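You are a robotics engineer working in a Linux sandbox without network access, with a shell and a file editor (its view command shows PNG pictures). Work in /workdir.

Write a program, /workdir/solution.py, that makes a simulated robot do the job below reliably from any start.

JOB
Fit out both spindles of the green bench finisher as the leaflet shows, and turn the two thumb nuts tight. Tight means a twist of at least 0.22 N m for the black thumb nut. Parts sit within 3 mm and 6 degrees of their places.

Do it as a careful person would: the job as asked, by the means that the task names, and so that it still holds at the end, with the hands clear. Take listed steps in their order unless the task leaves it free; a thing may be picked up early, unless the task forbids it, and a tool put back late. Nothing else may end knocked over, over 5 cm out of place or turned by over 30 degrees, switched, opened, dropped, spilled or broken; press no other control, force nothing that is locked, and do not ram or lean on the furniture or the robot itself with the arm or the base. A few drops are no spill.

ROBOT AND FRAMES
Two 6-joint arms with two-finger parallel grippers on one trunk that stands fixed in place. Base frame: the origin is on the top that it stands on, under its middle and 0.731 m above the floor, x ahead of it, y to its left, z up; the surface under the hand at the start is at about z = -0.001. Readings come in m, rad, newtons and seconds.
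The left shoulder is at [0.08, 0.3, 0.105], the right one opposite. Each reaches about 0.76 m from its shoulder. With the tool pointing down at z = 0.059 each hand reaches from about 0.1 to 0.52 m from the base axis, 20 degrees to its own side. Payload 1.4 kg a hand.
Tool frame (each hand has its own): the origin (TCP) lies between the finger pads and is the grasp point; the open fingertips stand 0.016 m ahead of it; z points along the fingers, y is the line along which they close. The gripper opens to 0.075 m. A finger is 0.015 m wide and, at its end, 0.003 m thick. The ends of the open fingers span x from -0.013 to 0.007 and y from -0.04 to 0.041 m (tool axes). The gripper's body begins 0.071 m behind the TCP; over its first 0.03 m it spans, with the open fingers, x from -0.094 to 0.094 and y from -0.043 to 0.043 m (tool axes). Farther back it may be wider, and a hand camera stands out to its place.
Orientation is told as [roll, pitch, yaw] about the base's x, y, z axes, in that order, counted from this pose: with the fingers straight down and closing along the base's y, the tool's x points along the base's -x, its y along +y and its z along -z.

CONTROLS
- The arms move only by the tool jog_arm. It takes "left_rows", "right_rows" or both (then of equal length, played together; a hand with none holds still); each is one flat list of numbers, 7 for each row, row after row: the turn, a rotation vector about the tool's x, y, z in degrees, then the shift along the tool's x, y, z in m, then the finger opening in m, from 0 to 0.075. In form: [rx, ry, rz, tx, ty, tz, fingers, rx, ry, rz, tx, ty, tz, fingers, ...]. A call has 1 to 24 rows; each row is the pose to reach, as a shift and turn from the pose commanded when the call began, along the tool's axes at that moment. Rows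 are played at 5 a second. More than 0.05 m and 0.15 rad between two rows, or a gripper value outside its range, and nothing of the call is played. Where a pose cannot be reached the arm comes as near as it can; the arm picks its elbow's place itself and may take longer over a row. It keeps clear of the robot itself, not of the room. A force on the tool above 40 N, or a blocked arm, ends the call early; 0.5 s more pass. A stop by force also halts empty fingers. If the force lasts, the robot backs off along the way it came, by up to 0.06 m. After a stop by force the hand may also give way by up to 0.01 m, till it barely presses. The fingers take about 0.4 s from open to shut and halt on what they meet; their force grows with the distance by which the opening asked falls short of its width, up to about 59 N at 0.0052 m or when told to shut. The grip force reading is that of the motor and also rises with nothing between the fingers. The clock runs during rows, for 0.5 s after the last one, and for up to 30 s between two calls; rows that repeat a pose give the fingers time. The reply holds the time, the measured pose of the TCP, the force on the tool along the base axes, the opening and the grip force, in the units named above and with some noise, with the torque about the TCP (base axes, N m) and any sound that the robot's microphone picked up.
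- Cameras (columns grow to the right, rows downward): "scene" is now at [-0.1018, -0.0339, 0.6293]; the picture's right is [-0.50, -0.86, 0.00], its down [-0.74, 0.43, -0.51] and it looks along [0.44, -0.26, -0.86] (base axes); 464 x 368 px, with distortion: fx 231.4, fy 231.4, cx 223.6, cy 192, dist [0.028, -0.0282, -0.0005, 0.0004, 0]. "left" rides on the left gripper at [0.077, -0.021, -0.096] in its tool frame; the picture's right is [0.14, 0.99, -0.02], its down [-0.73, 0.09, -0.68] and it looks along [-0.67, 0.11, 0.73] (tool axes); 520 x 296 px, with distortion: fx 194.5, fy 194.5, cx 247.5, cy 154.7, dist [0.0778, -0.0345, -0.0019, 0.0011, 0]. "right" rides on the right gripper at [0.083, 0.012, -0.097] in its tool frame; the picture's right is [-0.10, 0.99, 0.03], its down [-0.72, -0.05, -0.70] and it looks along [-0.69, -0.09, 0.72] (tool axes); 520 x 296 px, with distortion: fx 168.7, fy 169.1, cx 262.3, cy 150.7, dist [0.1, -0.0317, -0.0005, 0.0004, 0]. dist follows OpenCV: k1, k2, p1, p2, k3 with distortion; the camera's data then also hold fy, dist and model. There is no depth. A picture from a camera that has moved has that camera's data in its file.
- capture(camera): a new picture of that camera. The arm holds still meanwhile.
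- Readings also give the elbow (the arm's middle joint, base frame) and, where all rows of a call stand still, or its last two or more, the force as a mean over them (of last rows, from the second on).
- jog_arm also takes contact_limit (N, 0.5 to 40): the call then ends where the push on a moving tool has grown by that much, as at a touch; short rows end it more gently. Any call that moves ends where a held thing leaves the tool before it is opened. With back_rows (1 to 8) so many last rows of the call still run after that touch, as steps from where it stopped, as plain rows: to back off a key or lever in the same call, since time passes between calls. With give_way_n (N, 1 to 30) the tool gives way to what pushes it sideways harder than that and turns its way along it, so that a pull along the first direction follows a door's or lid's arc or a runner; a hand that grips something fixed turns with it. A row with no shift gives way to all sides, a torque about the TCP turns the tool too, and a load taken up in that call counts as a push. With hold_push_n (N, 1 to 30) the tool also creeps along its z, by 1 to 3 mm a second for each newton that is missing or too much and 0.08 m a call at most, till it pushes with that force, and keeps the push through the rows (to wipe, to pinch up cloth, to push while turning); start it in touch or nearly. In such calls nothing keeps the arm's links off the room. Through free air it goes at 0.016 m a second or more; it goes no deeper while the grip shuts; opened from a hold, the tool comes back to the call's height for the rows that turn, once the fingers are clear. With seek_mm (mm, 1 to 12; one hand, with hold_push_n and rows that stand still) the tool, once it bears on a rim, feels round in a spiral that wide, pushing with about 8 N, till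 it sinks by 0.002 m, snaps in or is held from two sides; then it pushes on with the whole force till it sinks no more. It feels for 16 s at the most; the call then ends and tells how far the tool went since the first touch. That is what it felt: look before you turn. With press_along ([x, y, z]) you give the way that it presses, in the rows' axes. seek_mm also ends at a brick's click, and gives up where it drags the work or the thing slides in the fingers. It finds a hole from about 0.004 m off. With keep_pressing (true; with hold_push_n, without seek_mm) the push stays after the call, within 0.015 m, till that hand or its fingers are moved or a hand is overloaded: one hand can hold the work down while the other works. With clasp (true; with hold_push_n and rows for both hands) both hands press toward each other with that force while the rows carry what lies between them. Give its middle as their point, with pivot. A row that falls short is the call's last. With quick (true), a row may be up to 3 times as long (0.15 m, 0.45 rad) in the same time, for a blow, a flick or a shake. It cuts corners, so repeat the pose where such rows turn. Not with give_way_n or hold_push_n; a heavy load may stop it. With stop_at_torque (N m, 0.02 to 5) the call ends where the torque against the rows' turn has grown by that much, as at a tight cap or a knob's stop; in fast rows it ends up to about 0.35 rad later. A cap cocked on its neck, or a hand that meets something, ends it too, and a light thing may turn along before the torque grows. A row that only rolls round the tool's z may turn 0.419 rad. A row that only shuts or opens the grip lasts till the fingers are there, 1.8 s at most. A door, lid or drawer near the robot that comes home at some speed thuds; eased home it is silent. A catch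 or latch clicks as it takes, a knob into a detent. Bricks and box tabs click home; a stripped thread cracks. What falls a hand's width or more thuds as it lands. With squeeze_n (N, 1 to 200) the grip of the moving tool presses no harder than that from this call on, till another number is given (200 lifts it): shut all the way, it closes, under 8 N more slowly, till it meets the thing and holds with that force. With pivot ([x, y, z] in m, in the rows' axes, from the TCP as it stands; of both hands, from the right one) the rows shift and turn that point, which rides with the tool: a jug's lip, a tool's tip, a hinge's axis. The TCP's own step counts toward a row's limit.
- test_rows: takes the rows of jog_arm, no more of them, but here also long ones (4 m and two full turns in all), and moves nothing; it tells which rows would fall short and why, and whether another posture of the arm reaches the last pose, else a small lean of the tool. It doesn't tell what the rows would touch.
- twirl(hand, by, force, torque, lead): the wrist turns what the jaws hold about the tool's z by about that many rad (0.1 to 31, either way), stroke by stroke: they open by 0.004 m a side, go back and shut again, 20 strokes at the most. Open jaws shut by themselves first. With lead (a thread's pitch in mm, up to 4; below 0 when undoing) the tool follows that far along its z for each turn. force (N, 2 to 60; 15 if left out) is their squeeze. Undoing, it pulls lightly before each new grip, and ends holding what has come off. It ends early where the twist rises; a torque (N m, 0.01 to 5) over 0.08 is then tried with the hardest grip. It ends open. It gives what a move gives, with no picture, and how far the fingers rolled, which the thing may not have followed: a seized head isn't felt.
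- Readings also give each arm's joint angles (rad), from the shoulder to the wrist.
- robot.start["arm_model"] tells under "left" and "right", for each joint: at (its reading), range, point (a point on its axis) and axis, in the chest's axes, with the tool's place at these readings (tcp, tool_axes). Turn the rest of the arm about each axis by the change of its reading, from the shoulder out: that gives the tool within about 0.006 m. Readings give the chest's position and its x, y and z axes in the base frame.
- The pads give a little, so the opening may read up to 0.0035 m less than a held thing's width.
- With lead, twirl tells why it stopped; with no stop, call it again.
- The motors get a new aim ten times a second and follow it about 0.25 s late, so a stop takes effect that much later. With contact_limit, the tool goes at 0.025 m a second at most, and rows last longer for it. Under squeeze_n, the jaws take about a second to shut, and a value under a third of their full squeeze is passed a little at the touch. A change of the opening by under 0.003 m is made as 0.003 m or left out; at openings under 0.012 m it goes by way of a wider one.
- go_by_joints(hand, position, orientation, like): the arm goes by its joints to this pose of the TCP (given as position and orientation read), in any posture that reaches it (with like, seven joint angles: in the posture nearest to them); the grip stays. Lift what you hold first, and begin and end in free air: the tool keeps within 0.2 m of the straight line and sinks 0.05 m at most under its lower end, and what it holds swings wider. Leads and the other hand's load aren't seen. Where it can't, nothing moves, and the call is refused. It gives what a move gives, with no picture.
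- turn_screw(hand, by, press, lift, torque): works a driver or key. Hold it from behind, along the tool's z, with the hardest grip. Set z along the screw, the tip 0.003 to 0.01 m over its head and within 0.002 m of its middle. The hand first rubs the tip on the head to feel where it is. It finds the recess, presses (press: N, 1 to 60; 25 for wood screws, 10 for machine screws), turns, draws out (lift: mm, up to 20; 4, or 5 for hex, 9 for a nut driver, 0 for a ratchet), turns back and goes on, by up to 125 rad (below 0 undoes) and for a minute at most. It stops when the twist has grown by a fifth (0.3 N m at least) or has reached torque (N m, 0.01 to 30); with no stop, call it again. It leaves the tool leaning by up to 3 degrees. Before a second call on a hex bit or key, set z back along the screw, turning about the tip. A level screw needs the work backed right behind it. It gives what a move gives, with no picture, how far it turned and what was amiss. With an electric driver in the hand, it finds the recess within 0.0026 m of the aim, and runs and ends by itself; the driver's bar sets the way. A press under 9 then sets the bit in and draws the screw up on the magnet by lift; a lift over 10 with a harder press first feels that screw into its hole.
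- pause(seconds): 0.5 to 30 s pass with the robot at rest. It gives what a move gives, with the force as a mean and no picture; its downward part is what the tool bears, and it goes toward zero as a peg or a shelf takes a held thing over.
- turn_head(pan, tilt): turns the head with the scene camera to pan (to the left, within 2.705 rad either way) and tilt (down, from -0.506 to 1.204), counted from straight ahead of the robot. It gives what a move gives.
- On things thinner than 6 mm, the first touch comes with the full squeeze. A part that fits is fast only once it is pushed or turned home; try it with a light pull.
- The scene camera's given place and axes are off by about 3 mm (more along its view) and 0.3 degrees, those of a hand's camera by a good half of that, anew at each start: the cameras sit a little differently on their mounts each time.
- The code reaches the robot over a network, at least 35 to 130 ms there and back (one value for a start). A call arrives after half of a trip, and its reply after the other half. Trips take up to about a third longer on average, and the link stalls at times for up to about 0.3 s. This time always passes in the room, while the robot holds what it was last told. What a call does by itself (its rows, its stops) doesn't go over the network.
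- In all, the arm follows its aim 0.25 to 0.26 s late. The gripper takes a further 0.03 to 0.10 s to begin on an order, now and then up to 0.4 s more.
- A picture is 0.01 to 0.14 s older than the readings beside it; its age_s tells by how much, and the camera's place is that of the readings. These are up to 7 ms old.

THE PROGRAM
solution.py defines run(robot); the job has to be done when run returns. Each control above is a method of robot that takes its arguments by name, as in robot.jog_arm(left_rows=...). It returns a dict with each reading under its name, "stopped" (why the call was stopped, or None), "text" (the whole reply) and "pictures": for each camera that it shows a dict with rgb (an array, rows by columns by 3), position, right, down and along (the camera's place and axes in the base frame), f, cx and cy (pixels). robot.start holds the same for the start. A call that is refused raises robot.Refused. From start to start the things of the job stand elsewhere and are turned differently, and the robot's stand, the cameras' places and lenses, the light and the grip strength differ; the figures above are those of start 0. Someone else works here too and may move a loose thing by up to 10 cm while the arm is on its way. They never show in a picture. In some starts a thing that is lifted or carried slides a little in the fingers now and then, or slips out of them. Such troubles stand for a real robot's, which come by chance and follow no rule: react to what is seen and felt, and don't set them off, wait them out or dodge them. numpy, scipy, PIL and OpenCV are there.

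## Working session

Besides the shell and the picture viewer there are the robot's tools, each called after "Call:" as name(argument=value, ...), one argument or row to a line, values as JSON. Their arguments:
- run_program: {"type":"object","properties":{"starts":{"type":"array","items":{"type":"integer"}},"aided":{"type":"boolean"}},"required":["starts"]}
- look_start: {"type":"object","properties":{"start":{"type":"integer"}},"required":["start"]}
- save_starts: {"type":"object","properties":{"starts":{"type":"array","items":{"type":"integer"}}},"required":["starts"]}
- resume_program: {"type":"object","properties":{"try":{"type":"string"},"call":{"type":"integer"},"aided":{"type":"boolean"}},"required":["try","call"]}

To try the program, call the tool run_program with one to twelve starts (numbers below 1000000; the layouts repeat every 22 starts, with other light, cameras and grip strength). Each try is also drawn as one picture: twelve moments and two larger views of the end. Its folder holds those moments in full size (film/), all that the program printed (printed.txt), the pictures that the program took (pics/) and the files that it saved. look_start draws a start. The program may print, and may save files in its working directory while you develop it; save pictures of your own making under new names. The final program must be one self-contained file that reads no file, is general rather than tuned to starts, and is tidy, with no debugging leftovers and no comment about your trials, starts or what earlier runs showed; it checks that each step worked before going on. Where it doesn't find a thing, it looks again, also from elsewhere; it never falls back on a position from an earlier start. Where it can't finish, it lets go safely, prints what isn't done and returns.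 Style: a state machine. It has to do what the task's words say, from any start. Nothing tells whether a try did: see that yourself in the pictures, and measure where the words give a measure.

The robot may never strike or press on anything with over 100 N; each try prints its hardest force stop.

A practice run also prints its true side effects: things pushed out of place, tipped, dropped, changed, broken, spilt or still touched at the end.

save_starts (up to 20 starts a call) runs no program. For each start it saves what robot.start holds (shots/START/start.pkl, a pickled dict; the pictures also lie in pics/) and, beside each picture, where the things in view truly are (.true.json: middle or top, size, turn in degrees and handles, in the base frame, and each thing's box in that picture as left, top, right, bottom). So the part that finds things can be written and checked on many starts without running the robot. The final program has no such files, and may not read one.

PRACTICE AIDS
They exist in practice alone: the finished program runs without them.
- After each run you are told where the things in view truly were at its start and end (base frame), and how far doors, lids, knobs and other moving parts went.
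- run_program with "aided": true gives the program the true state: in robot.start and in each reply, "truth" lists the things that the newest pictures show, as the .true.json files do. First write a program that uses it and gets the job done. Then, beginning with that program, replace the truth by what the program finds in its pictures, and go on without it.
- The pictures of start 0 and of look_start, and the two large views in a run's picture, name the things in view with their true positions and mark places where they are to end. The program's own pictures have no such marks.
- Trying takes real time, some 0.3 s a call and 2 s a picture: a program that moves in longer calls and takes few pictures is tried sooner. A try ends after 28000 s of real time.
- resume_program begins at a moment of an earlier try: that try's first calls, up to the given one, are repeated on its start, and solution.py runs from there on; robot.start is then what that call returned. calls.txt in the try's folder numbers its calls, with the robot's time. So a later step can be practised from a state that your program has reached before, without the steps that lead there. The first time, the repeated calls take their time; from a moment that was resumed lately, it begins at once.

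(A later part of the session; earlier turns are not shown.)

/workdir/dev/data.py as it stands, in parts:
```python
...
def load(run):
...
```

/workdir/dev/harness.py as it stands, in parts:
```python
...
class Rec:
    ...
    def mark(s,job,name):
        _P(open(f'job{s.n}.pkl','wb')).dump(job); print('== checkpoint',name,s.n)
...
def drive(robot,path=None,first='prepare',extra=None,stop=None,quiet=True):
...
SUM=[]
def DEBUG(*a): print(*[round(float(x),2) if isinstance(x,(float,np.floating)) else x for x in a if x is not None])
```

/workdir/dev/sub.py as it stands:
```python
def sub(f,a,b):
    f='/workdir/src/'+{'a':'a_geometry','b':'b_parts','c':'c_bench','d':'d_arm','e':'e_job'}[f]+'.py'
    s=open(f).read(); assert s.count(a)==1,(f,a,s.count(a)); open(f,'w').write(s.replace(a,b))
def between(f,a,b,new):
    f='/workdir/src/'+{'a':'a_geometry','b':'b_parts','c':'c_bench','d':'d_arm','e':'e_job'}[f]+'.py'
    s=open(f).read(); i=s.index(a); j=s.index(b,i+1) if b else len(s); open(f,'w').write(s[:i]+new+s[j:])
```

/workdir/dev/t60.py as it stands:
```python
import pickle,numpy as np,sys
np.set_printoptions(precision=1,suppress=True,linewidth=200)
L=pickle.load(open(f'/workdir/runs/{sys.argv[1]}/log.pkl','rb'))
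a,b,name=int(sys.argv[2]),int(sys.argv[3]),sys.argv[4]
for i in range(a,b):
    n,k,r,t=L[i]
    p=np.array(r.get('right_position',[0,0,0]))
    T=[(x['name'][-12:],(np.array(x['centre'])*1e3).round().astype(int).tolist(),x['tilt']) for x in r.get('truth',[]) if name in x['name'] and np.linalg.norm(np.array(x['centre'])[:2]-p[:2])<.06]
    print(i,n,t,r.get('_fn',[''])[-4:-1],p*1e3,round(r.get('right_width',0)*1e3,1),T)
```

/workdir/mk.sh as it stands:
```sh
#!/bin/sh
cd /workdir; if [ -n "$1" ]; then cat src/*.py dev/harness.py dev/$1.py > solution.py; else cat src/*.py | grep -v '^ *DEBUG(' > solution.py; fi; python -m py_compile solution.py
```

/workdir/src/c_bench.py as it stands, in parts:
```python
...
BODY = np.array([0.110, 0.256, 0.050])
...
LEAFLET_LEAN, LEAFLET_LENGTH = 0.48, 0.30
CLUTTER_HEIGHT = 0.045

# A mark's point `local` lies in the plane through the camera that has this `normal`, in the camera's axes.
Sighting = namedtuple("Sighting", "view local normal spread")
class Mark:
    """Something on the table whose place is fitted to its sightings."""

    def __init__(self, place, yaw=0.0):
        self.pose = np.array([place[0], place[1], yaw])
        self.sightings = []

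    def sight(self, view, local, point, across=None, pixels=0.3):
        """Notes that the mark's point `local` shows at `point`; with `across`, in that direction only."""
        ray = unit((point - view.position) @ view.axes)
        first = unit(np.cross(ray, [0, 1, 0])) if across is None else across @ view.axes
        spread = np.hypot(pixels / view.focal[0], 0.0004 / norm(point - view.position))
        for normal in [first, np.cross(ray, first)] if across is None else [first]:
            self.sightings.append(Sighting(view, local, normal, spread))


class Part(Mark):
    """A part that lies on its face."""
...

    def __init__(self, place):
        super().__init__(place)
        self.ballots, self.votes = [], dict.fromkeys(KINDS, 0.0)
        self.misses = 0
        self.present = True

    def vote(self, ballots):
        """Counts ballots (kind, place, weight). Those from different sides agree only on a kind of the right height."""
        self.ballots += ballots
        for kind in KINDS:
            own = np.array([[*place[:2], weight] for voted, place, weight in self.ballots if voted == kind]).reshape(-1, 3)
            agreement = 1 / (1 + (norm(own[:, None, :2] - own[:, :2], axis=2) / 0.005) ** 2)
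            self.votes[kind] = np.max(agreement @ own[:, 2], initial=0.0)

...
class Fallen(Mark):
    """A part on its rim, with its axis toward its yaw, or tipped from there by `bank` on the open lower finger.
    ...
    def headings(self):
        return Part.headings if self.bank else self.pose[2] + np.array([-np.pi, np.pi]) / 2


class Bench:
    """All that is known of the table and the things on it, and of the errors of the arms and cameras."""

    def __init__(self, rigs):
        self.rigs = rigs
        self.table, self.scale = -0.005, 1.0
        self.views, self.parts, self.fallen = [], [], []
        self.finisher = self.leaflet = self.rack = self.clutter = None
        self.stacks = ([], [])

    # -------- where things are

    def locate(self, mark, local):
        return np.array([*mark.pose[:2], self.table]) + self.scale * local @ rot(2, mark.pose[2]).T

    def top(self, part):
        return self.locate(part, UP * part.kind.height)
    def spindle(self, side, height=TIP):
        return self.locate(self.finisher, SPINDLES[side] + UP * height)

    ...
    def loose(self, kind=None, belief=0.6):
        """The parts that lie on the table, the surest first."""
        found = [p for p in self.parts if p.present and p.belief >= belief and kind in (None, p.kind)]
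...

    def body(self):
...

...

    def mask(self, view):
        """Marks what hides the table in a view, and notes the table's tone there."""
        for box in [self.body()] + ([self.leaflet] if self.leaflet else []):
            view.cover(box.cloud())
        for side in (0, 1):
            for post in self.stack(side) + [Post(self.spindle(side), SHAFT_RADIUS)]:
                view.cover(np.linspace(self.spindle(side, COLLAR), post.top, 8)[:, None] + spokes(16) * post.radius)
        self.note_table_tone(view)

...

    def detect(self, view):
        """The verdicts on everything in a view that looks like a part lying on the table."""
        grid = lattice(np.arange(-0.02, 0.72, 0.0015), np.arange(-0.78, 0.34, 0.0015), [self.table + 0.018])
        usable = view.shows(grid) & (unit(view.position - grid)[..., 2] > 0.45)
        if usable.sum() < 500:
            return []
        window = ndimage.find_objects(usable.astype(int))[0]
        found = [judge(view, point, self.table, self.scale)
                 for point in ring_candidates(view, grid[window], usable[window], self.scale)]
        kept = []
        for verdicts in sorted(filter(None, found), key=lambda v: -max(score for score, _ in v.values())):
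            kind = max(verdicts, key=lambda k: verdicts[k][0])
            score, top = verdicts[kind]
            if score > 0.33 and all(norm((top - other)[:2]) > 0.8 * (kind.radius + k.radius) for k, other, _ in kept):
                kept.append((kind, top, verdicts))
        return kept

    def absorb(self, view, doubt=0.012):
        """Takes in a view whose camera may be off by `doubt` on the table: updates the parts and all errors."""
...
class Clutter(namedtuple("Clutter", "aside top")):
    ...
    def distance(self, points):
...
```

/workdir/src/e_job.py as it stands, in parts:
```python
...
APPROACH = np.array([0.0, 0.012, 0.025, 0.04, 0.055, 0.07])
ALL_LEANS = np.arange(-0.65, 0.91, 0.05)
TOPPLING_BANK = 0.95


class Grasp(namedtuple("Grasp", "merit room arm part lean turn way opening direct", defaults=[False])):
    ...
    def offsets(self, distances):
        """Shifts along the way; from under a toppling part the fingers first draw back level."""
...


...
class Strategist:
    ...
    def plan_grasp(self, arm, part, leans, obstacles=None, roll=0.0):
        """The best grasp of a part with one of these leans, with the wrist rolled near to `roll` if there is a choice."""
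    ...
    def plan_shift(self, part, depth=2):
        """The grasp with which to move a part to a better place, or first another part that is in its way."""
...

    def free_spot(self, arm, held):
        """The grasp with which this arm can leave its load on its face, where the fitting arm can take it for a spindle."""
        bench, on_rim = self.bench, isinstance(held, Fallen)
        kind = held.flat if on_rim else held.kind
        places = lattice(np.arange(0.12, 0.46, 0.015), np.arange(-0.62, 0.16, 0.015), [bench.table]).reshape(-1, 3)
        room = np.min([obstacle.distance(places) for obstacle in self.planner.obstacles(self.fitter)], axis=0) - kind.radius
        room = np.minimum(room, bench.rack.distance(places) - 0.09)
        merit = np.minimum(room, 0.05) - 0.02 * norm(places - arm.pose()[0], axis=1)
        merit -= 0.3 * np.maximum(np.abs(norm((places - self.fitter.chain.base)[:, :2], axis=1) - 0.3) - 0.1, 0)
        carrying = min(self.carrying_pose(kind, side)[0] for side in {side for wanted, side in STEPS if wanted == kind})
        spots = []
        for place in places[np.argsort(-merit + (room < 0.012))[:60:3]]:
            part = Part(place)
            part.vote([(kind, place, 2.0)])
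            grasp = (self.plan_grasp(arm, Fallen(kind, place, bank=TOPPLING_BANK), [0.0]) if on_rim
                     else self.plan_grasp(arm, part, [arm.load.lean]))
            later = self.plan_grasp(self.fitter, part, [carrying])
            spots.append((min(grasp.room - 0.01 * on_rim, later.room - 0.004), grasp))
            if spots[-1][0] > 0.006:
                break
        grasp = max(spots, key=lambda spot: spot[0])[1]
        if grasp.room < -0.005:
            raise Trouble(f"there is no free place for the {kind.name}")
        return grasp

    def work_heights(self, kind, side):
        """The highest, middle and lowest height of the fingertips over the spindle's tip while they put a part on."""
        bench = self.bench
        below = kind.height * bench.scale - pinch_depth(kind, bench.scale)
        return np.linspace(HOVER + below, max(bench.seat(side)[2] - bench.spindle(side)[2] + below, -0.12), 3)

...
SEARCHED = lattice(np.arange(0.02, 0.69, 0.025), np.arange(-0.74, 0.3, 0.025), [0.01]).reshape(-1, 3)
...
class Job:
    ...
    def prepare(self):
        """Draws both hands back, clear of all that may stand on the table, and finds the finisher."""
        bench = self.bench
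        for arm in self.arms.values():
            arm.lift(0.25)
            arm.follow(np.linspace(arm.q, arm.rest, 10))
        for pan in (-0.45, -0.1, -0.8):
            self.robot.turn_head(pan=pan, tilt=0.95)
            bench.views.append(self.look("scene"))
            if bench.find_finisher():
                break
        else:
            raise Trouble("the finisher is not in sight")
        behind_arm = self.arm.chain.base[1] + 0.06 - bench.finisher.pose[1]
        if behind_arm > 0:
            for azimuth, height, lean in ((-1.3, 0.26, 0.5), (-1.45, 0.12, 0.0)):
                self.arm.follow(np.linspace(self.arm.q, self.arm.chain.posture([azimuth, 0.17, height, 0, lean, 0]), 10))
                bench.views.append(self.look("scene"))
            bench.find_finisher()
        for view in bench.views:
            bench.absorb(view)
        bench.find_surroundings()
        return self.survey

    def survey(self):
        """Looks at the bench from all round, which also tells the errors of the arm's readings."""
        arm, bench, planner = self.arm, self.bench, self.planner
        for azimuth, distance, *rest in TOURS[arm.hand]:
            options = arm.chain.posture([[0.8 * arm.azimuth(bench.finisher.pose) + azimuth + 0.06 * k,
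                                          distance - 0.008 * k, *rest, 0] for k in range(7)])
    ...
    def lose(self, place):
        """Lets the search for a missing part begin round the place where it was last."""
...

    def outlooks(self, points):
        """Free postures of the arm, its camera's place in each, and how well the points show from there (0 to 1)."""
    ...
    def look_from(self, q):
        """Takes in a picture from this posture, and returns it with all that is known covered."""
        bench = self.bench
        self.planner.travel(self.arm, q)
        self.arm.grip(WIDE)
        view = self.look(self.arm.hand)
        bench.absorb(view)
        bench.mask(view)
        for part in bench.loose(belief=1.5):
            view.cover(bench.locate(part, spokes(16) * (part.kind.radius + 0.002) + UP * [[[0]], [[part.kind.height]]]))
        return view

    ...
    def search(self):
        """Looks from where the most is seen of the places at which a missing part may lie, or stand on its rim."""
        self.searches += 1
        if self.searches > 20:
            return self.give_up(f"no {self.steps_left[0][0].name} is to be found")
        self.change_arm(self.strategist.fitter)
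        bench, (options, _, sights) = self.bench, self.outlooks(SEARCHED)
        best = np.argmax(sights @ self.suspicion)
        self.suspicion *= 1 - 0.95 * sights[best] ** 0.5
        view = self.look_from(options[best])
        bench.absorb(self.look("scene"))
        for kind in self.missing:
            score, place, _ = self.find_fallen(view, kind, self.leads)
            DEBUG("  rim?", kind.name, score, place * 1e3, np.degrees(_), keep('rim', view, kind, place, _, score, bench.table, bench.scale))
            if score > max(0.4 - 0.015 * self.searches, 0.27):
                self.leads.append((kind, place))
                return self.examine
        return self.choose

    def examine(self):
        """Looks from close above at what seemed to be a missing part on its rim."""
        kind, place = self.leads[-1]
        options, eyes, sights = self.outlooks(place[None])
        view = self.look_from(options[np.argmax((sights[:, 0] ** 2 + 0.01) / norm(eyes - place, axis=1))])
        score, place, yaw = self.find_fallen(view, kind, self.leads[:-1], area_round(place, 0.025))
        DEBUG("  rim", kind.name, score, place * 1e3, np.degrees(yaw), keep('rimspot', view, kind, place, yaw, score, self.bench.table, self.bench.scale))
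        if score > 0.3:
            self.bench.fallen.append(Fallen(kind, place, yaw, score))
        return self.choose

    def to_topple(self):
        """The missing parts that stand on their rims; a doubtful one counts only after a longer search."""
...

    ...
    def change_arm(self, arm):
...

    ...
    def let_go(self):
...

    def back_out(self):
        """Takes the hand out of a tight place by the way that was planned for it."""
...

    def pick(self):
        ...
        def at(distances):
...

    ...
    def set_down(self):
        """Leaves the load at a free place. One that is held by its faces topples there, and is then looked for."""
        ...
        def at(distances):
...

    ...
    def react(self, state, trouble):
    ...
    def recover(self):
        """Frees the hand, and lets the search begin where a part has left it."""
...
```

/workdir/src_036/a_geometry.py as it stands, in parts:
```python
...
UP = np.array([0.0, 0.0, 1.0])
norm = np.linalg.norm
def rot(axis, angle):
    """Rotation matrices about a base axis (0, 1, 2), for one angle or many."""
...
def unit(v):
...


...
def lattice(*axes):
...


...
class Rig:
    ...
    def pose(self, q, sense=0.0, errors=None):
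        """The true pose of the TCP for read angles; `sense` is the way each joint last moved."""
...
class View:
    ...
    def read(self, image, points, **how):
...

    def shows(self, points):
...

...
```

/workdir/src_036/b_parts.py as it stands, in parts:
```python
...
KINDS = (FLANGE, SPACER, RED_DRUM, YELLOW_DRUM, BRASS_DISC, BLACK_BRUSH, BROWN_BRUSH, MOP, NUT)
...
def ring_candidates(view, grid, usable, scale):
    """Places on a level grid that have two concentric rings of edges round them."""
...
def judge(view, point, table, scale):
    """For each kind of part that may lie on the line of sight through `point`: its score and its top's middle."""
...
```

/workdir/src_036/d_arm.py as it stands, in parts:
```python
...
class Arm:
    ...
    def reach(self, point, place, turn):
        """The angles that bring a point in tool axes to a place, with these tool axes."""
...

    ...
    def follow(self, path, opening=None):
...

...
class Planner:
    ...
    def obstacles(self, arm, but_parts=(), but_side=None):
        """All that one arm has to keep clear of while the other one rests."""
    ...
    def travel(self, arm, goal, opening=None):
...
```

```bash
cd /workdir; python dev/t60.py 037_start3011 249 260 spacer; python dev/t60.py 037_start3011 30 36 spacer;  python - <<'E'
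import pickle,numpy as np
L=pickle.load(open('/workdir/runs/037_start3011/log.pkl','rb'))
for i in range(250,258):
    n,k,r,t=L[i]; print(i,n,r.get('right_ft_force'),r.get('right_grip_force'))
L=pickle.load(open('/workdir/runs/036_start3011/log.pkl','rb'))
for i in list(range(427,445))+list(range(445,560,12)):
    n,k,r,t=L[i]
    T=[((np.array(x['centre'])*1e3).round(1).tolist(),x['tilt'],x['yaw']) for x in r.get('truth',[]) if ('spacer' in x['name'] or 'mop' in x['name']) and abs(x['centre'][1]+.32)<.01]
    if T: print(i,r.get('clock'),r.get('right_ft_force'),T)
E
```

```text
249 jog_arm set_down ['back_out', 'follow', 'command'] [ 247.6 -208.   118.5] 51.0 []
250 jog_arm feel_spindle ['travel', 'follow', 'command'] [ 248.3 -218.1  138.3] 42.5 []
251 jog_arm feel_spindle ['travel', 'follow', 'command'] [ 373.1 -281.6  242.4] 42.5 [('blue spacer', [390, -318, 187], 32)]
252 jog_arm feel_spindle ['travel', 'follow', 'command'] [ 392.1 -312.3  225.1] 42.5 [('blue spacer', [390, -318, 187], 32)]
253 jog_arm feel_spindle ['feel_spindle', 'follow', 'command'] [ 390.  -312.3  188.5] 42.5 [('blue spacer', [390, -318, 187], 32)]
254 jog_arm feel_spindle ['drive', 'feel_spindle', 'grip'] [ 395.3 -310.2  186.6] 30.4 [('blue spacer', [390, -318, 187], 29)]
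255 jog_arm feel_spindle ['feel_spindle', 'let_go', 'grip'] [ 394.  -314.1  193. ] 30.3 [('blue spacer', [393, -321, 131], 0)]
256 jog_arm feel_spindle ['back_out', 'follow', 'command'] [ 392.  -312.2  221. ] 43.3 [('blue spacer', [393, -321, 131], 0)]
257 go_by_joints pick ['drive', 'pick', 'travel'] [ 391.9 -312.5  220.8] 43.3 [('blue spacer', [393, -321, 131], 0)]
258 jog_arm pick ['travel', 'follow', 'command'] [ 304.5 -201.5  188.3] 75.0 []
259 jog_arm pick ['travel', 'follow', 'command'] [ 246.2 -194.6  156.2] 75.0 []
30 jog_arm thread ['settle', 'nudge', 'command'] [ 394.2 -315.1  251.3] 36.7 [('blue spacer', [390, -318, 187], 32)]
31 jog_arm thread ['take_aim', 'nudge', 'command'] [ 393.8 -314.7  251.6] 36.7 [('blue spacer', [390, -318, 187], 32)]
32 jog_arm thread ['take_aim', 'nudge', 'command'] [ 393.5 -314.5  251.5] 36.7 [('blue spacer', [390, -318, 187], 32)]
33 jog_arm thread ['take_aim', 'nudge', 'command'] [ 392.4 -313.7  251.2] 36.7 [('blue spacer', [390, -318, 187], 32)]
34 jog_arm thread ['take_aim', 'nudge', 'command'] [ 392.6 -314.1  251.2] 36.7 [('blue spacer', [390, -318, 187], 32)]
35 jog_arm thread ['take_aim', 'nudge', 'command'] [ 392.6 -313.8  251.2] 36.7 [('blue spacer', [390, -318, 187], 32)]
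250 jog_arm [-0.5, 1.0, -1.8] 0.1
251 jog_arm [0.1, 0.5, -2.7] 0.0
252 jog_arm [0.6, 0.3, 3.0] 0.0
253 jog_arm [4.2, -1.5, 2.8] 0.1
254 jog_arm [7.2, 3.8, -0.4] 30.2
255 jog_arm [-1.4, -0.7, 1.2] 0.2
256 jog_arm [-4.6, 1.4, -4.2] 0.1
257 go_by_joints [-1.0, -0.4, 0.1] 0.0
427 665.9 [3.7, -2.9, 1.8] [([392.0, -320.0, 113.0], 0, -118.0), ([392.0, -320.0, 191.0], 0, -68.0)]
428 667.5 [3.8, -2.2, 2.1] [([392.0, -320.0, 113.0], 0, -118.0), ([392.0, -320.0, 159.0], 0, -68.0)]
429 669.0 [-0.5, 0.6, 3.3] [([393.0, -320.0, 112.0], 0, -118.0), ([393.0, -320.0, 131.0], 0, -68.0)]
430 670.4 [0.9, -1.0, 4.7] [([392.0, -319.0, 112.0], 0, -120.0), ([392.0, -320.0, 131.0], 0, -69.0)]
431 672.6 [-5.2, 0.6, -4.1] [([392.0, -319.0, 113.0], 0, -120.0), ([390.0, -320.0, 144.0], 0, -67.0)]
432 673.6 [4.7, -3.8, 2.6] [([392.0, -319.0, 113.0], 0, -120.0), ([390.0, -320.0, 151.0], 0, -67.0)]
433 None None [([392.0, -319.0, 113.0], 0, -120.0), ([390.0, -320.0, 152.0], 0, -67.0)]
434 678.2 [3.2, -1.6, 1.5] [([392.0, -319.0, 113.0], 0, -120.0), ([389.0, -320.0, 186.0], 7, -67.0)]
435 None None [([392.0, -319.0, 113.0], 0, -120.0), ([388.0, -321.0, 186.0], 8, -62.0)]
436 None None [([392.0, -319.0, 113.0], 0, -120.0), ([388.0, -313.0, 186.0], 6, -84.0)]
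437 680.4 [-0.1, -1.2, 2.2] [([392.0, -319.0, 113.0], 0, -120.0), ([389.0, -318.0, 186.0], 30, -129.0)]
438 None None [([392.0, -319.0, 113.0], 0, -120.0), ([390.0, -318.0, 186.0], 30, -129.0)]
439 681.5 [3.6, -3.6, 1.0] [([392.0, -319.0, 113.0], 0, -120.0), ([390.0, -318.0, 187.0], 31, -129.0)]
440 682.4 [0.3, -1.3, -3.0] [([392.0, -319.0, 113.0], 0, -120.0), ([390.0, -318.0, 187.0], 32, -129.0)]
441 None None [([392.0, -319.0, 113.0], 0, -120.0), ([390.0, -318.0, 187.0], 32, -129.0)]
442 684.3 [-1.2, -0.9, 1.6] [([392.0, -319.0, 113.0], 0, -120.0), ([390.0, -318.0, 187.0], 32, -129.0)]
443 None None [([392.0, -319.0, 113.0], 0, -120.0), ([390.0, -318.0, 187.0], 32, -129.0)]
444 685.3 [2.5, -3.4, 0.7] [([392.0, -319.0, 113.0], 0, -120.0), ([390.0, -318.0, 187.0], 32, -129.0)]
445 None None [([392.0, -319.0, 113.0], 0, -120.0), ([390.0, -318.0, 187.0], 32, -129.0)]
457 704.4 [3.2, 3.1, 1.2] [([392.0, -319.0, 113.0], 0, -120.0), ([390.0, -318.0, 187.0], 32, -129.0)]
469 None None [([392.0, -319.0, 113.0], 0, -120.0), ([390.0, -318.0, 187.0], 32, -129.0)]
481 None None [([392.0, -319.0, 113.0], 0, -120.0), ([390.0, -318.0, 187.0], 32, -129.0)]
493 745.7 [-0.1, 0.0, 3.5] [([392.0, -319.0, 113.0], 0, -120.0), ([390.0, -318.0, 187.0], 32, -129.0)]
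505 None None [([392.0, -319.0, 113.0], 0, -120.0), ([390.0, -318.0, 187.0], 32, -129.0)]
517 None None [([392.0, -319.0, 113.0], 0, -120.0), ([390.0, -318.0, 187.0], 32, -129.0)]
529 794.8 [5.9, 0.2, 0.6] [([392.0, -319.0, 113.0], 0, -120.0), ([390.0, -318.0, 187.0], 32, -129.0)]
541 807.8 [0.9, 1.8, 7.3] [([392.0, -319.0, 113.0], 0, -120.0), ([390.0, -318.0, 187.0], 32, -129.0)]
553 820.6 [9.6, -0.8, 1.4] [([392.0, -319.0, 113.0], 0, -120.0), ([390.0, -318.0, 187.0], 32, -129.0)]
```

```bash
cd /workdir; grep -n -v '   try\|stroke\|  load' runs/036_start3013/out.txt | grep -B12 -A12 'out of reach' | cut -c1-160 | head -70; ls runs/036_start3013/job*; echo; grep -n -v '   try\|stroke\|  load' runs/036_start3016/out.txt | tail -32 | cut -c1-160; ls runs/036_start3016/job*
```

```text
63:@ 381 plan brown brush [ 300. -485.] right -0.59 30.0
64:  spot 0.94 [-0. -0.  0.]
65:  grip 36.8 38.8 [ 1.  -0.8 -0.7]
68:   on 0.81 0.0 [ 1.  -0.2  0. ]
69:@ 414 plan spacer [ 513.7 -328. ] right 0.2 5.27
70:  spot 0.25 [ 0.5 -0.1 -0. ]
71:  grip 24.9 26.94 [-0.1 -1.  -3.5]
72:DROP spacer z89
73:TROUBLE 428 Trouble in pick: the right arm was dropping
74:@ 430   rim? spacer 0.8 [ 531.  -312.2   10.6] 134.07
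75:  rim spacer 0.76 [ 532.6 -311.8   10.7] 126.62
76:@ 440 plan spacer [ 532.6 -311.8] right 0.6 -34.58
77:TROUBLE 440 Trouble in choose: the spacer is out of reach
78:@ 440   rim? spacer 0.75 [ 527.4 -307.    10.7] 134.07
79:  rim spacer 0.79 [ 531.4 -313.    10.7] 126.62
80:@ 453 plan spacer [ 531.4 -313. ] right 0.6 -34.97
81:TROUBLE 453 Trouble in choose: the spacer is out of reach
82:@ 453   rim? spacer 0.0 [ 533.8 -257.4   10.7] 0.0
83:@ 460   rim? spacer 0.01 [ 489.8 -115.    10.9] 89.38
84:@ 467   rim? spacer 0.39 [ 527.  -307.    10.9] 29.79
85:  rim spacer 0.0 [ -20. -840.   11.] 0.0
86:@ 480   rim? spacer 0.0 [299.  101.4  11. ] 74.48
87:@ 485   rim? spacer 0.0 [ 109.4 -657.8   11. ] 14.9
88:@ 491   rim? spacer 0.05 [ 373.4 -335.    11. ] 0.0
89:@ 500   rim? spacer 0.0 [ 531.8 -238.6   11.1] 7.45
90:@ 508   rim? spacer 0.01 [  73.8 -651.4   11.1] 7.45
91:@ 514   rim? spacer 0.0 [299.  104.6  11.1] 81.93
92:@ 520   rim? spacer 0.0 [  79.  -667.    11.2] 89.38
93:@ 526   rim? spacer 0.0 [233.8  77.   11.2] 67.04
runs/036_start3013/job287.pkl
runs/036_start3013/job35.pkl
runs/036_start3013/job430.pkl
runs/036_start3013/job440.pkl
runs/036_start3013/job453.pkl
runs/036_start3013/job588.pkl

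33:  grip 45.4 52.36 [-0.1 -0.4 -0.5]
34:DROP mop z65
35:TROUBLE 226 Trouble in pick: the right arm was dropping
36:@ 228 @ 233 plan mop [209.4  74.2] right -0.41 16.18
37:  spot 0.97 [-0.2  0.4 -0. ]
38:  grip 45.9 52.39 [ 0.5  0.1 -1.2]
39:DROP mop z236
40:TROUBLE 242 Trouble in carry: the right arm was dropping
41:@ 244   rim? mop 0.23 [ 100.2 -193.    21.3] 89.38
42:@ 249   rim? mop 0.27 [176.2 122.6  21.4] 96.83
43:@ 258   rim? mop 0.22 [313.8 225.   21.5] 119.18
44:@ 263   rim? mop 0.18 [ 276.2 -326.6   21.6] 29.79
45:@ 270   rim? mop 0.21 [ 423.4 -239.4   21.6] 7.45
46:@ 276   rim? mop 0.27 [181.4 123.   21.8] 126.62
47:@ 283   rim? mop 0.25 [ 39.4 123.   21.9] 7.45
48:@ 289   rim? mop 0.23 [ 101.8 -100.6   22. ] 14.9
49:@ 296   rim? mop 0.18 [ 325.8 -413.8   22.1] 14.9
50:@ 304   rim? mop 0.3 [179.4 129.8  22. ] 111.73
51:  rim mop 0.25 [165.4 151.   22.1] 37.24
52:@ 314   rim? mop 0.25 [200.6 133.8  22.1] 111.73
53:@ 319   rim? mop 0.19 [ 277.  -327.    22.1] 29.79
54:@ 324   rim? mop 0.22 [ 406.6 -428.6   22.3] 0.0
55:@ 330   rim? mop 0.28 [179.4 125.4  22.4] 111.73
56:  rim mop 0.25 [167.8 150.6  22.4] 44.69
57:@ 340   rim? mop 0.18 [ 347.4 -490.2   22.4] 14.9
58:@ 346   rim? mop 0.17 [ 109.  -179.8   22.4] 52.14
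59:@ 351   rim? mop 0.16 [ 219.  -542.2   22.5] 89.38
60:@ 358   rim? mop 0.21 [191.  219.   22.5] 126.62
61:@ 364   rim? mop 0.19 [  96.2 -197.    22.5] 178.76
62:@ 369   rim? mop 0.22 [359.   99.   22.6] 14.9
63:@ 374 Stopped, as no mop is to be found. Not done: the mop on the right spindle, the spacer on the left spindle, the spacer on the right spindle, the yellow 
64:@ 375 
runs/036_start3016/job134.pkl
runs/036_start3016/job228.pkl
runs/036_start3016/job244.pkl
runs/036_start3016/job34.pkl
runs/036_start3016/job375.pkl
```

```bash
cd /workdir; cat > /tmp/e2.py <<'E'
exec(open('/workdir/dev/sub.py').read())
sub('c','''    """Something on the table whose place is fitted to its sightings."""

''','''    """Something on the table, or at the height `floor` over it, whose place is fitted to its sightings."""

    floor = 0.0

''')
between('c','''    def __init__(self, place):
        super().__init__(place)''','    def vote(','''    def __init__(self, place, kind=None, floor=0.0):
        super().__init__(place)
        self.ballots, self.votes = [], dict.fromkeys(KINDS, 0.0)
        self.floor, self.misses, self.present = floor, 0, True
        self.vote([(kind, place, 2.0)] if kind else [])

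    def left_at(self, place):
        return Part(place, self.kind)

''')
sub('c','''        return Part.headings if self.bank else self.pose[2] + np.array([-np.pi, np.pi]) / 2
''','''        return Part.headings if self.bank else self.pose[2] + np.array([-np.pi, np.pi]) / 2

    def left_at(self, place):
        return Fallen(self.flat, place, bank=TOPPLING_BANK)


class Cornered(Fallen):
    """A part on its rim whose faces the fingers cannot get at. They take it anyhow, and leave it on its rim."""

    headings = Part.headings

    def __init__(self, flat, place, score=1.0):
        super().__init__(flat, place, score=score)
        self.kind = self.kind._replace(grip=self.kind.radius, wall=2 * flat.radius,
                                       give=flat.give + 2.1 * self.kind.radius - flat.tread)

    def left_at(self, place):
        return Cornered(self.flat, place)
''')
sub('c','CLUTTER_HEIGHT = 0.045\n','CLUTTER_HEIGHT = 0.045\nTOPPLING_BANK = 0.95\n')
sub('e','TOPPLING_BANK = 0.95\n','')
sub('c','return np.array([*mark.pose[:2], self.table]) + self.scale * local @ rot(2, mark.pose[2]).T','return np.array([*mark.pose[:2], self.table]) + self.scale * (local + UP * mark.floor) @ rot(2, mark.pose[2]).T')
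sub('c','''    def mask(self, view):
        """Marks what hides the table in a view, and notes the table's tone there."""
        for box in [self.body()] + ([self.leaflet] if self.leaflet else []):
''','''    def mask(self, view, floor=0.0):
        """Marks what hides the table, or the finisher's top, in a view, and notes the table's tone there."""
        for box in [] if floor else filter(None, (self.body(), self.leaflet)):
''')
between('c','    def detect(self, view):','        kept = []','''    def detect(self, view, floor=0.0):
        """The verdicts on everything in a view that looks like a part lying on the table, or on the finisher's top."""
        level = self.table + floor * self.scale
        grid = lattice(np.arange(-0.02, 0.72, 0.0015), np.arange(-0.78, 0.34, 0.0015), [level + 0.018])
        usable = view.shows(grid) & (unit(view.position - grid)[..., 2] > 0.45)
        if floor:
            usable &= self.body().distance(grid) < 0.019
        if usable.sum() < 500:
            return []
        window = ndimage.find_objects(ndimage.maximum_filter(usable, 41 if floor else 1).astype(int))[0]
        found = [judge(view, point, level, self.scale)
                 for point in ring_candidates(view, grid[window], usable[window], self.scale)]
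''')
between('e','    def free_spot(','        places = lattice(','''    def free_spot(self, arm, held):
        """The grasp with which this arm can leave its load where the fitting arm can take it for a spindle."""
        bench, on_rim = self.bench, isinstance(held, Fallen)
        kind = held.flat if on_rim else held.kind
''')
between('e','''            part = Part(place)
''','            spots.append(','''            left = held.left_at(place)
            grasp = self.plan_grasp(arm, left, [0.0 if left.bank else arm.load.lean])
            later = self.plan_grasp(self.fitter, Part(place, kind), [carrying])
''')
sub('e','''            self.bench.fallen.append(Fallen(kind, place, yaw, score))
''','''            part = Fallen(kind, place, yaw, score)
            if kind.grip == kind.radius and self.strategist.plan_shift(part).room < 0.001:
                part = Cornered(kind, place, score)
            self.bench.fallen.append(part)
''')
sub('e','''        bench.mask(view)
        top = bench.top(part)''','''        bench.mask(view, part.floor)
        top = bench.top(part)''')
E
python /tmp/e2.py; cat dev/x_rim.py; cat dev/rs.sh
```

```text
def truths(job,kind,since=0):
    return [t for _,_,r,_ in job.robot.log[since:] for t in r.get('truth',[]) if kind.name.split()[-1] in t['name'] and kind.name.split()[0] in t['name']]
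def extra(job,robot):
    rng=np.random.default_rng(int(abs(job.bench.finisher.pose[0])*1e6));S=job.strategist;arm=S.fitter;bench=job.bench
    parts=bench.loose()[:15];rng.shuffle(parts);job.to_shift=[];done=0
    for n,part in enumerate(parts):
        kind=part.kind
        if done>=7 or job.missing: break
        lost=job.missing
        if not part.present or 'brush' in kind.name and rng.random()<.7: continue
        job.change_arm(arm)
        g=S.plan_grasp(arm,part,[-0.55,-0.6])
        if g.room<.005: continue
        job.grasp=g
        try:
            if job.pick()==job.choose: continue
            places=lattice(np.arange(.12,.55,.02),np.arange(-.62,.16,.02),[bench.table]).reshape(-1,3);rng.shuffle(places)
            room=np.min([o.distance(places) for o in job.planner.obstacles(arm)],axis=0)
            for place in places[room>kind.radius+.02][:40]:
                p=Part(place);p.vote([(kind,place,2.)]);p.headings=rng.uniform(0,7,12);spot=S.plan_grasp(arm,p,[0.8])
                if spot.room>.006: break
            else: job.set_down();continue
            mid=arm.load.top-arm.load.axis*kind.height*bench.scale/2
            place=bench.locate(spot.part,UP*kind.radius)
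            at=lambda d: arm.reach(mid,place+np.multiply.outer(d,UP),spot.turn)
            job.planner.travel(arm,at(.06));arm.follow(at([.04,.02,.01,.003]));job.way_out=at(APPROACH);job.let_go();job.back_out()
        except (Trouble,robot.Refused) as e:
            SUM.append('!inj '+str(e)[:30]);state=job.recover();place=UP
        else: job.lose(place+rng.normal(0,.05,3));state=job.choose
        print([(p.kind.name,(p.pose[:2]*1e3).round().tolist(),round(float(p.belief),1)) for p in bench.loose(kind)]);done+=1;job.picks=0;since=len(robot.log);seq='';print('\nINJ',kind.name,robot.n,place*1e3)
        while state and len(seq)<130 and not(state==job.choose and not job.missing-lost) and state!=job.leave:
            robot.tag=state.__name__
            if state==job.choose and not job.to_topple():
                if job.searches>12: break
                state=job.search
            seq+={'choose':'','set_down':'D'}.get(state.__name__,state.__name__[0])
            try: state=state()
            except (Trouble,ValueError,robot.Refused) as t:
                if isinstance(t,ValueError): traceback.print_exc(file=sys.stdout)
                seq+=f'({robot.n} {str(t)[:50]})';state=job.react(state,t)
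        T=truths(job,kind,since);tl=[]
        for t in T:
            key=(tuple(np.round(np.array(t['centre'])*1e3).astype(int).tolist()),t['tilt'],t['yaw'])
            if key not in tl: tl.append(key)
        print("TRUTH",[k for k in tl if 80<k[1]<100 and k[0][2]<45][:2])
        SUM.append(f"{kind.name} {seq}{' LOST' if job.missing-lost else ''}")
def run(robot): drive(robot,stop=lambda job:job.arm.surveyed,extra=extra)
#!/bin/sh
# summary of a batch
for d in /workdir/runs/$1_start*; do echo "$(basename $d): $(tail -1 $d/printed.txt | cut -c1-${2:-420})"; done
```

```bash
cd /workdir; cat > /tmp/e3.py <<'E'
exec(open('/workdir/dev/sub.py').read())
sub('c','for box in [] if floor else filter(None, (self.body(), self.leaflet)):','for box in filter(None, (None if floor else self.body(), self.leaflet)):')
sub('e','''        bench.absorb(view)
        bench.mask(view)
        for part in bench.loose(belief=1.5):''','''        bench.absorb(view)
        bench.mask(view, BODY[2])
        for _, _, verdicts in bench.detect(view, BODY[2]):
            DEBUG("  on top?", {k.name: (round(s, 2), t * 1e3) for k, (s, t) in verdicts.items()})
            for kind, (score, top) in verdicts.items():
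                if score > 0.4 and kind in self.missing and all(norm(bench.top(p) - top) > 0.02 for p in bench.loose()):
                    bench.parts.append(Part(top, kind, BODY[2]))
        bench.mask(view)
        for part in bench.loose(belief=1.5):''')
sub('e','''        bench, (options, _, sights) = self.bench, self.outlooks(SEARCHED)
''','''        bench = self.bench
        options, _, sights = self.outlooks(SEARCHED + np.outer(bench.body().distance(SEARCHED) < 0, UP * 0.065))
''')
E
python /tmp/e3.py
cat > dev/x_top.py <<'E'
def truths(job,kind,since=0):
    return [t for _,_,r,_ in job.robot.log[since:] for t in r.get('truth',[]) if kind.name.split()[-1] in t['name'] and kind.name.split()[0] in t['name']]
def extra(job,robot):
    rng=np.random.default_rng(int(abs(job.bench.finisher.pose[0])*1e6));S=job.strategist;arm=S.fitter;bench=job.bench
    parts=bench.loose()[:15];rng.shuffle(parts);job.to_shift=[];done=0
    for n,part in enumerate(parts):
        kind=part.kind
        if done>=8 or job.missing: break
        lost=job.missing
        if not part.present or 'brush' in kind.name and rng.random()<.5: continue
        job.change_arm(arm)
        g=S.plan_grasp(arm,part,[-0.55,-0.6])
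        if g.room<.005: continue
        job.grasp=g;top=done%2==0 or 'brush' in kind.name
        try:
            if job.pick()==job.choose: continue
            if top: places=bench.locate(bench.finisher,rng.uniform(-1,1,(200,3))*[.045,.115,0]+UP*.051)
            else: places=lattice(np.arange(.12,.55,.02),np.arange(-.62,.16,.02),[bench.table]).reshape(-1,3);rng.shuffle(places)
            room=np.min([o.distance(places) for o in job.planner.obstacles(arm)[int(top):]],axis=0)
            for place in places[room>kind.radius+.016][:40]:
                p=Part(place,kind,BODY[2]*top)
                if not top: p.headings=rng.uniform(0,7,12)
                spot=S.plan_grasp(arm,p,[g.lean if top else 0.8])
                if spot.room>.006: break
            else: job.set_down();continue
            mid=arm.load.top-arm.load.axis*kind.height*bench.scale/2
            place=bench.locate(spot.part,UP*(kind.height/2 if top else kind.radius))
            at=lambda d: arm.reach(mid,place+spot.offsets(d),spot.turn)
            job.planner.travel(arm,at(.06));arm.follow(at([.04,.02,.01,.003]));job.way_out=at(APPROACH);job.let_go();job.back_out()
        except (Trouble,robot.Refused) as e:
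            SUM.append('!inj '+str(e)[:30]);state=job.recover();place=UP
        else: job.lose(place+rng.normal(0,.05,3));state=job.choose
        done+=1;job.picks=0;since=len(robot.log);seq='TOP ' if top else 'COR ';print('\nINJ',kind.name,robot.n,place*1e3);forced=top
        while state and len(seq)<170 and not(state==job.choose and not job.missing-lost and not any(p.floor for p in bench.loose())) and state!=job.leave:
            robot.tag=state.__name__
            job.to_shift=[p for p in bench.loose() if p.floor]
            if state==job.choose and not job.to_topple() and not job.to_shift:
                if job.searches>12: break
                state=job.search
            if state==job.choose and not forced and bench.fallen:
                f=bench.fallen[0];bench.fallen[0]=Cornered(f.flat,f.pose,f.score);forced=True
            seq+={'choose':'','set_down':'D'}.get(state.__name__,state.__name__[0])
            try: state=state()
            except (Trouble,ValueError,robot.Refused) as t:
                if isinstance(t,ValueError): traceback.print_exc(file=sys.stdout)
                seq+=f'({robot.n} {str(t)[:50]})';state=job.react(state,t)
        SUM.append(f"{kind.name} {seq}{' LOST' if job.missing-lost else ''}")
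def run(robot): drive(robot,stop=lambda job:job.arm.surveyed,extra=extra)
E
./mk.sh x_top
```

```text
(no output)
```

Call:
run_program(
  starts=[3002,3004,3005,3007],
  aided=true,
)

```text
start 3002: the program ran to its end; ended at 781 s after 478 calls; force stops 0; side effects: none; picture: runs/038_start3002/film.png
truly, at the start (base frame, m): steel flange middle [0.504, -0.36, -0.001], turned 178.0 degrees; red sanding drum middle [0.451, 0.004, 0.01], turned 140.0 degrees; blue spacer middle [0.212, -0.513, 0.002], turned -62.0 degrees; yellow sanding drum middle [0.484, -0.471, 0.008], turned 152.0 degrees; blue spacer middle [0.068, -0.155, 0.002], turned 113.0 degrees; brass burnishing disc middle [0.147, -0.359, 0.002], turned -21.0 degrees; steel flange middle [0.294, -0.187, -0.001], turned 31.0 degrees; steel flange middle [0.255, -0.142, -0.001], turned -15.0 degrees; black round brush middle [0.295, -0.367, 0.012], turned 106.0 degrees; white felt mop middle [0.305, -0.26, 0.004], turned 73.0 degrees; blue spacer middle [0.247, 0.028, 0.002], turned -132.0 degrees; brown round brush middle [0.362, -0.491, 0.012], turned -52.0 degrees; black thumb nut middle [0.634, -0.549, 0.003], turned 108.0 degrees; black thumb nut middle [0.432, -0.11, 0.003], turned 45.0 degrees; pink heel cup middle [0.432, 0.323, 0.019], turned 5.0 degrees; pink buckle strap middle [0.444, 0.243, 0.024], turned 5.0 degrees
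truly, at the end (base frame, m): red sanding drum middle [0.451, 0.004, 0.01], turned 140.0 degrees; blue spacer middle [0.198, -0.05, 0.002], turned -100.0 degrees; blue spacer middle [0.121, -0.093, 0.002], turned 6.0 degrees; brass burnishing disc middle [0.271, -0.216, 0.002], turned 151.0 degrees; steel flange middle [0.353, -0.064, -0.001], turned -10.0 degrees; steel flange middle [0.226, -0.124, -0.001], turned -7.0 degrees; black round brush middle [0.295, -0.367, 0.012], turned 106.0 degrees; white felt mop middle [0.119, -0.496, 0.004], turned -54.0 degrees; blue spacer middle [0.241, 0.027, 0.002], turned -128.0 degrees; brown round brush middle [0.345, -0.496, 0.012], turned -52.0 degrees; black thumb nut middle [0.634, -0.549, 0.003], turned 108.0 degrees; black thumb nut middle [0.12, 0.073, 0.003], turned -140.0 degrees; right cream footbed middle [0.311, 0.128, -0.001], turned 6.0 degrees; right cork midsole middle [0.31, 0.232, 0.0], turned -2.0 degrees; pink flower strap middle [0.451, 0.154, 0.019], turned 5.0 degrees; right black outsole middle [0.283, 0.332, 0.013], turned 23.0 degrees
left; 15; None; mop TOP spD; flange COR ssepDsepDs; brass disc TOP spD; spacer COR sepDsepDs

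start 3004: the program ran to its end; ended at 748 s after 455 calls; force stops 0; side effects: none; picture: runs/038_start3004/film.png
truly, at the start (base frame, m): steel flange middle [0.557, 0.162, -0.002], turned 156.0 degrees; red sanding drum middle [0.196, -0.332, 0.01], turned -97.0 degrees; blue spacer middle [0.451, -0.198, 0.001], turned 143.0 degrees; yellow sanding drum middle [0.217, -0.063, 0.008], turned 85.0 degrees; blue spacer middle [0.231, 0.069, 0.001], turned -157.0 degrees; brass burnishing disc middle [0.431, 0.165, 0.002], turned -34.0 degrees; steel flange middle [0.587, 0.086, -0.002], turned 129.0 degrees; steel flange middle [0.414, -0.341, -0.002], turned -101.0 degrees; black round brush middle [0.491, -0.482, 0.012], turned 169.0 degrees; white felt mop middle [0.393, 0.012, 0.004], turned -161.0 degrees; blue spacer middle [0.265, -0.337, 0.001], turned 58.0 degrees; brown round brush middle [0.254, -0.194, 0.012], turned -133.0 degrees; steel flange middle [0.096, -0.137, -0.002], turned -78.0 degrees; black thumb nut middle [0.297, 0.174, 0.003], turned -57.0 degrees; black thumb nut middle [0.28, -0.448, 0.003], turned -1.0 degrees; pink buckle strap middle [0.499, 0.325, 0.025], turned -6.0 degrees
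truly, at the end (base frame, m): steel flange middle [0.557, 0.162, -0.002], turned 156.0 degrees; red sanding drum middle [0.155, 0.026, 0.01], turned 175.0 degrees; yellow sanding drum middle [0.245, -0.081, 0.008], turned 59.0 degrees; blue spacer middle [0.214, 0.097, 0.001], turned 51.0 degrees; brass burnishing disc middle [0.431, 0.165, 0.002], turned -34.0 degrees; steel flange middle [0.587, 0.086, -0.002], turned 129.0 degrees; steel flange middle [0.154, 0.165, -0.002], turned 165.0 degrees; black round brush middle [0.491, -0.482, 0.012], turned 169.0 degrees; white felt mop middle [0.379, -0.379, 0.004], turned -164.0 degrees; blue spacer middle [0.177, -0.327, 0.001], turned 55.0 degrees; brown round brush middle [0.254, -0.194, 0.012], turned -133.0 degrees; steel flange middle [0.315, 0.084, -0.002], turned 171.0 degrees; black thumb nut middle [0.297, 0.174, 0.003], turned -57.0 degrees; black thumb nut middle [0.198, -0.38, 0.003], turned -6.0 degrees; right cork midsole middle [0.339, 0.334, 0.0], turned -6.0 degrees; right black outsole middle [0.349, 0.431, 0.011], turned -6.0 degrees
left; 15; None; red drum TOP spD; !inj the right arm was stopped in r; flange COR s; mop TOP spD; flange COR sepDsessspDs; !inj the spacer does not lie where ; spacer TOP ; spacer COR sepDsepDs; yellow drum TOP spD

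start 3005: the program ran to its end; ended at 1002 s after 599 calls; force stops 0; side effects: none; picture: runs/038_start3005/film.png
truly, at the start (base frame, m): steel flange middle [0.231, -0.089, -0.003], turned -75.0 degrees; red sanding drum middle [0.277, -0.244, 0.009], turned 131.0 degrees; yellow sanding drum middle [0.127, -0.004, 0.007], turned 142.0 degrees; blue spacer middle [0.25, -0.035, 0.0], turned -59.0 degrees; brass burnishing disc middle [0.375, -0.034, 0.0], turned 179.0 degrees; steel flange middle [0.246, -0.461, -0.003], turned -171.0 degrees; steel flange middle [0.24, -0.172, -0.003], turned -138.0 degrees; black round brush middle [0.16, -0.389, 0.011], turned 180.0 degrees; white felt mop middle [0.131, -0.073, 0.002], turned 71.0 degrees; blue spacer middle [0.429, -0.084, 0.0], turned 21.0 degrees; brown round brush middle [0.344, -0.559, 0.011], turned -101.0 degrees; steel flange middle [0.173, -0.599, -0.003], turned 23.0 degrees; black thumb nut middle [0.286, -0.377, 0.001], turned -143.0 degrees; black thumb nut middle [0.429, -0.525, 0.001], turned -51.0 degrees; pink heel cup middle [0.462, 0.292, 0.019], turned 0.0 degrees; pink buckle strap middle [0.468, 0.205, 0.024], turned 0.0 degrees
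truly, at the end (base frame, m): 
left; 15; None; red drum TOP sp(75 the red drum is not in the fingers)rsspD; flange COR sssepDsssesssssspDs; !inj the yellow drum is not in the ; yellow drum TOP s; mop COR ; brass disc TOP sepDpDs; flange COR sesspDsepDs; black brush TOP spD; spacer COR sepDsepDs

start 3007: the program ran to its end; ended at 613 s after 362 calls; force stops 0; side effects: none; picture: runs/038_start3007/film.png
truly, at the start (base frame, m): steel flange middle [0.469, -0.33, 0.001], turned 170.0 degrees; red sanding drum middle [0.116, -0.03, 0.012], turned 170.0 degrees; blue spacer middle [0.228, -0.132, 0.003], turned 46.0 degrees; yellow sanding drum middle [0.609, 0.191, 0.01], turned 111.0 degrees; brass burnishing disc middle [0.499, -0.273, 0.004], turned 58.0 degrees; steel flange middle [0.349, 0.015, 0.001], turned 118.0 degrees; steel flange middle [0.303, -0.113, 0.001], turned -115.0 degrees; black round brush middle [0.34, -0.371, 0.014], turned -110.0 degrees; white felt mop middle [0.269, 0.088, 0.006], turned 72.0 degrees; blue spacer middle [0.199, -0.027, 0.003], turned 5.0 degrees; brown round brush middle [0.281, -0.241, 0.014], turned -108.0 degrees; steel flange middle [0.445, 0.058, 0.001], turned -97.0 degrees; black thumb nut middle [0.144, -0.233, 0.005], turned -114.0 degrees; black thumb nut middle [0.501, -0.165, 0.005], turned -157.0 degrees; right cream footbed middle [0.344, 0.265, 0.001], turned -2.0 degrees; pink flower strap middle [0.504, 0.274, 0.021], turned -2.0 degrees
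truly, at the end (base frame, m): 
left; 15; None; mop TOP spD; flange COR sepDsesspDs; red drum TOP sp(273 the red drum is not in the fingers)rspD; spacer COR sepDsepDs
```

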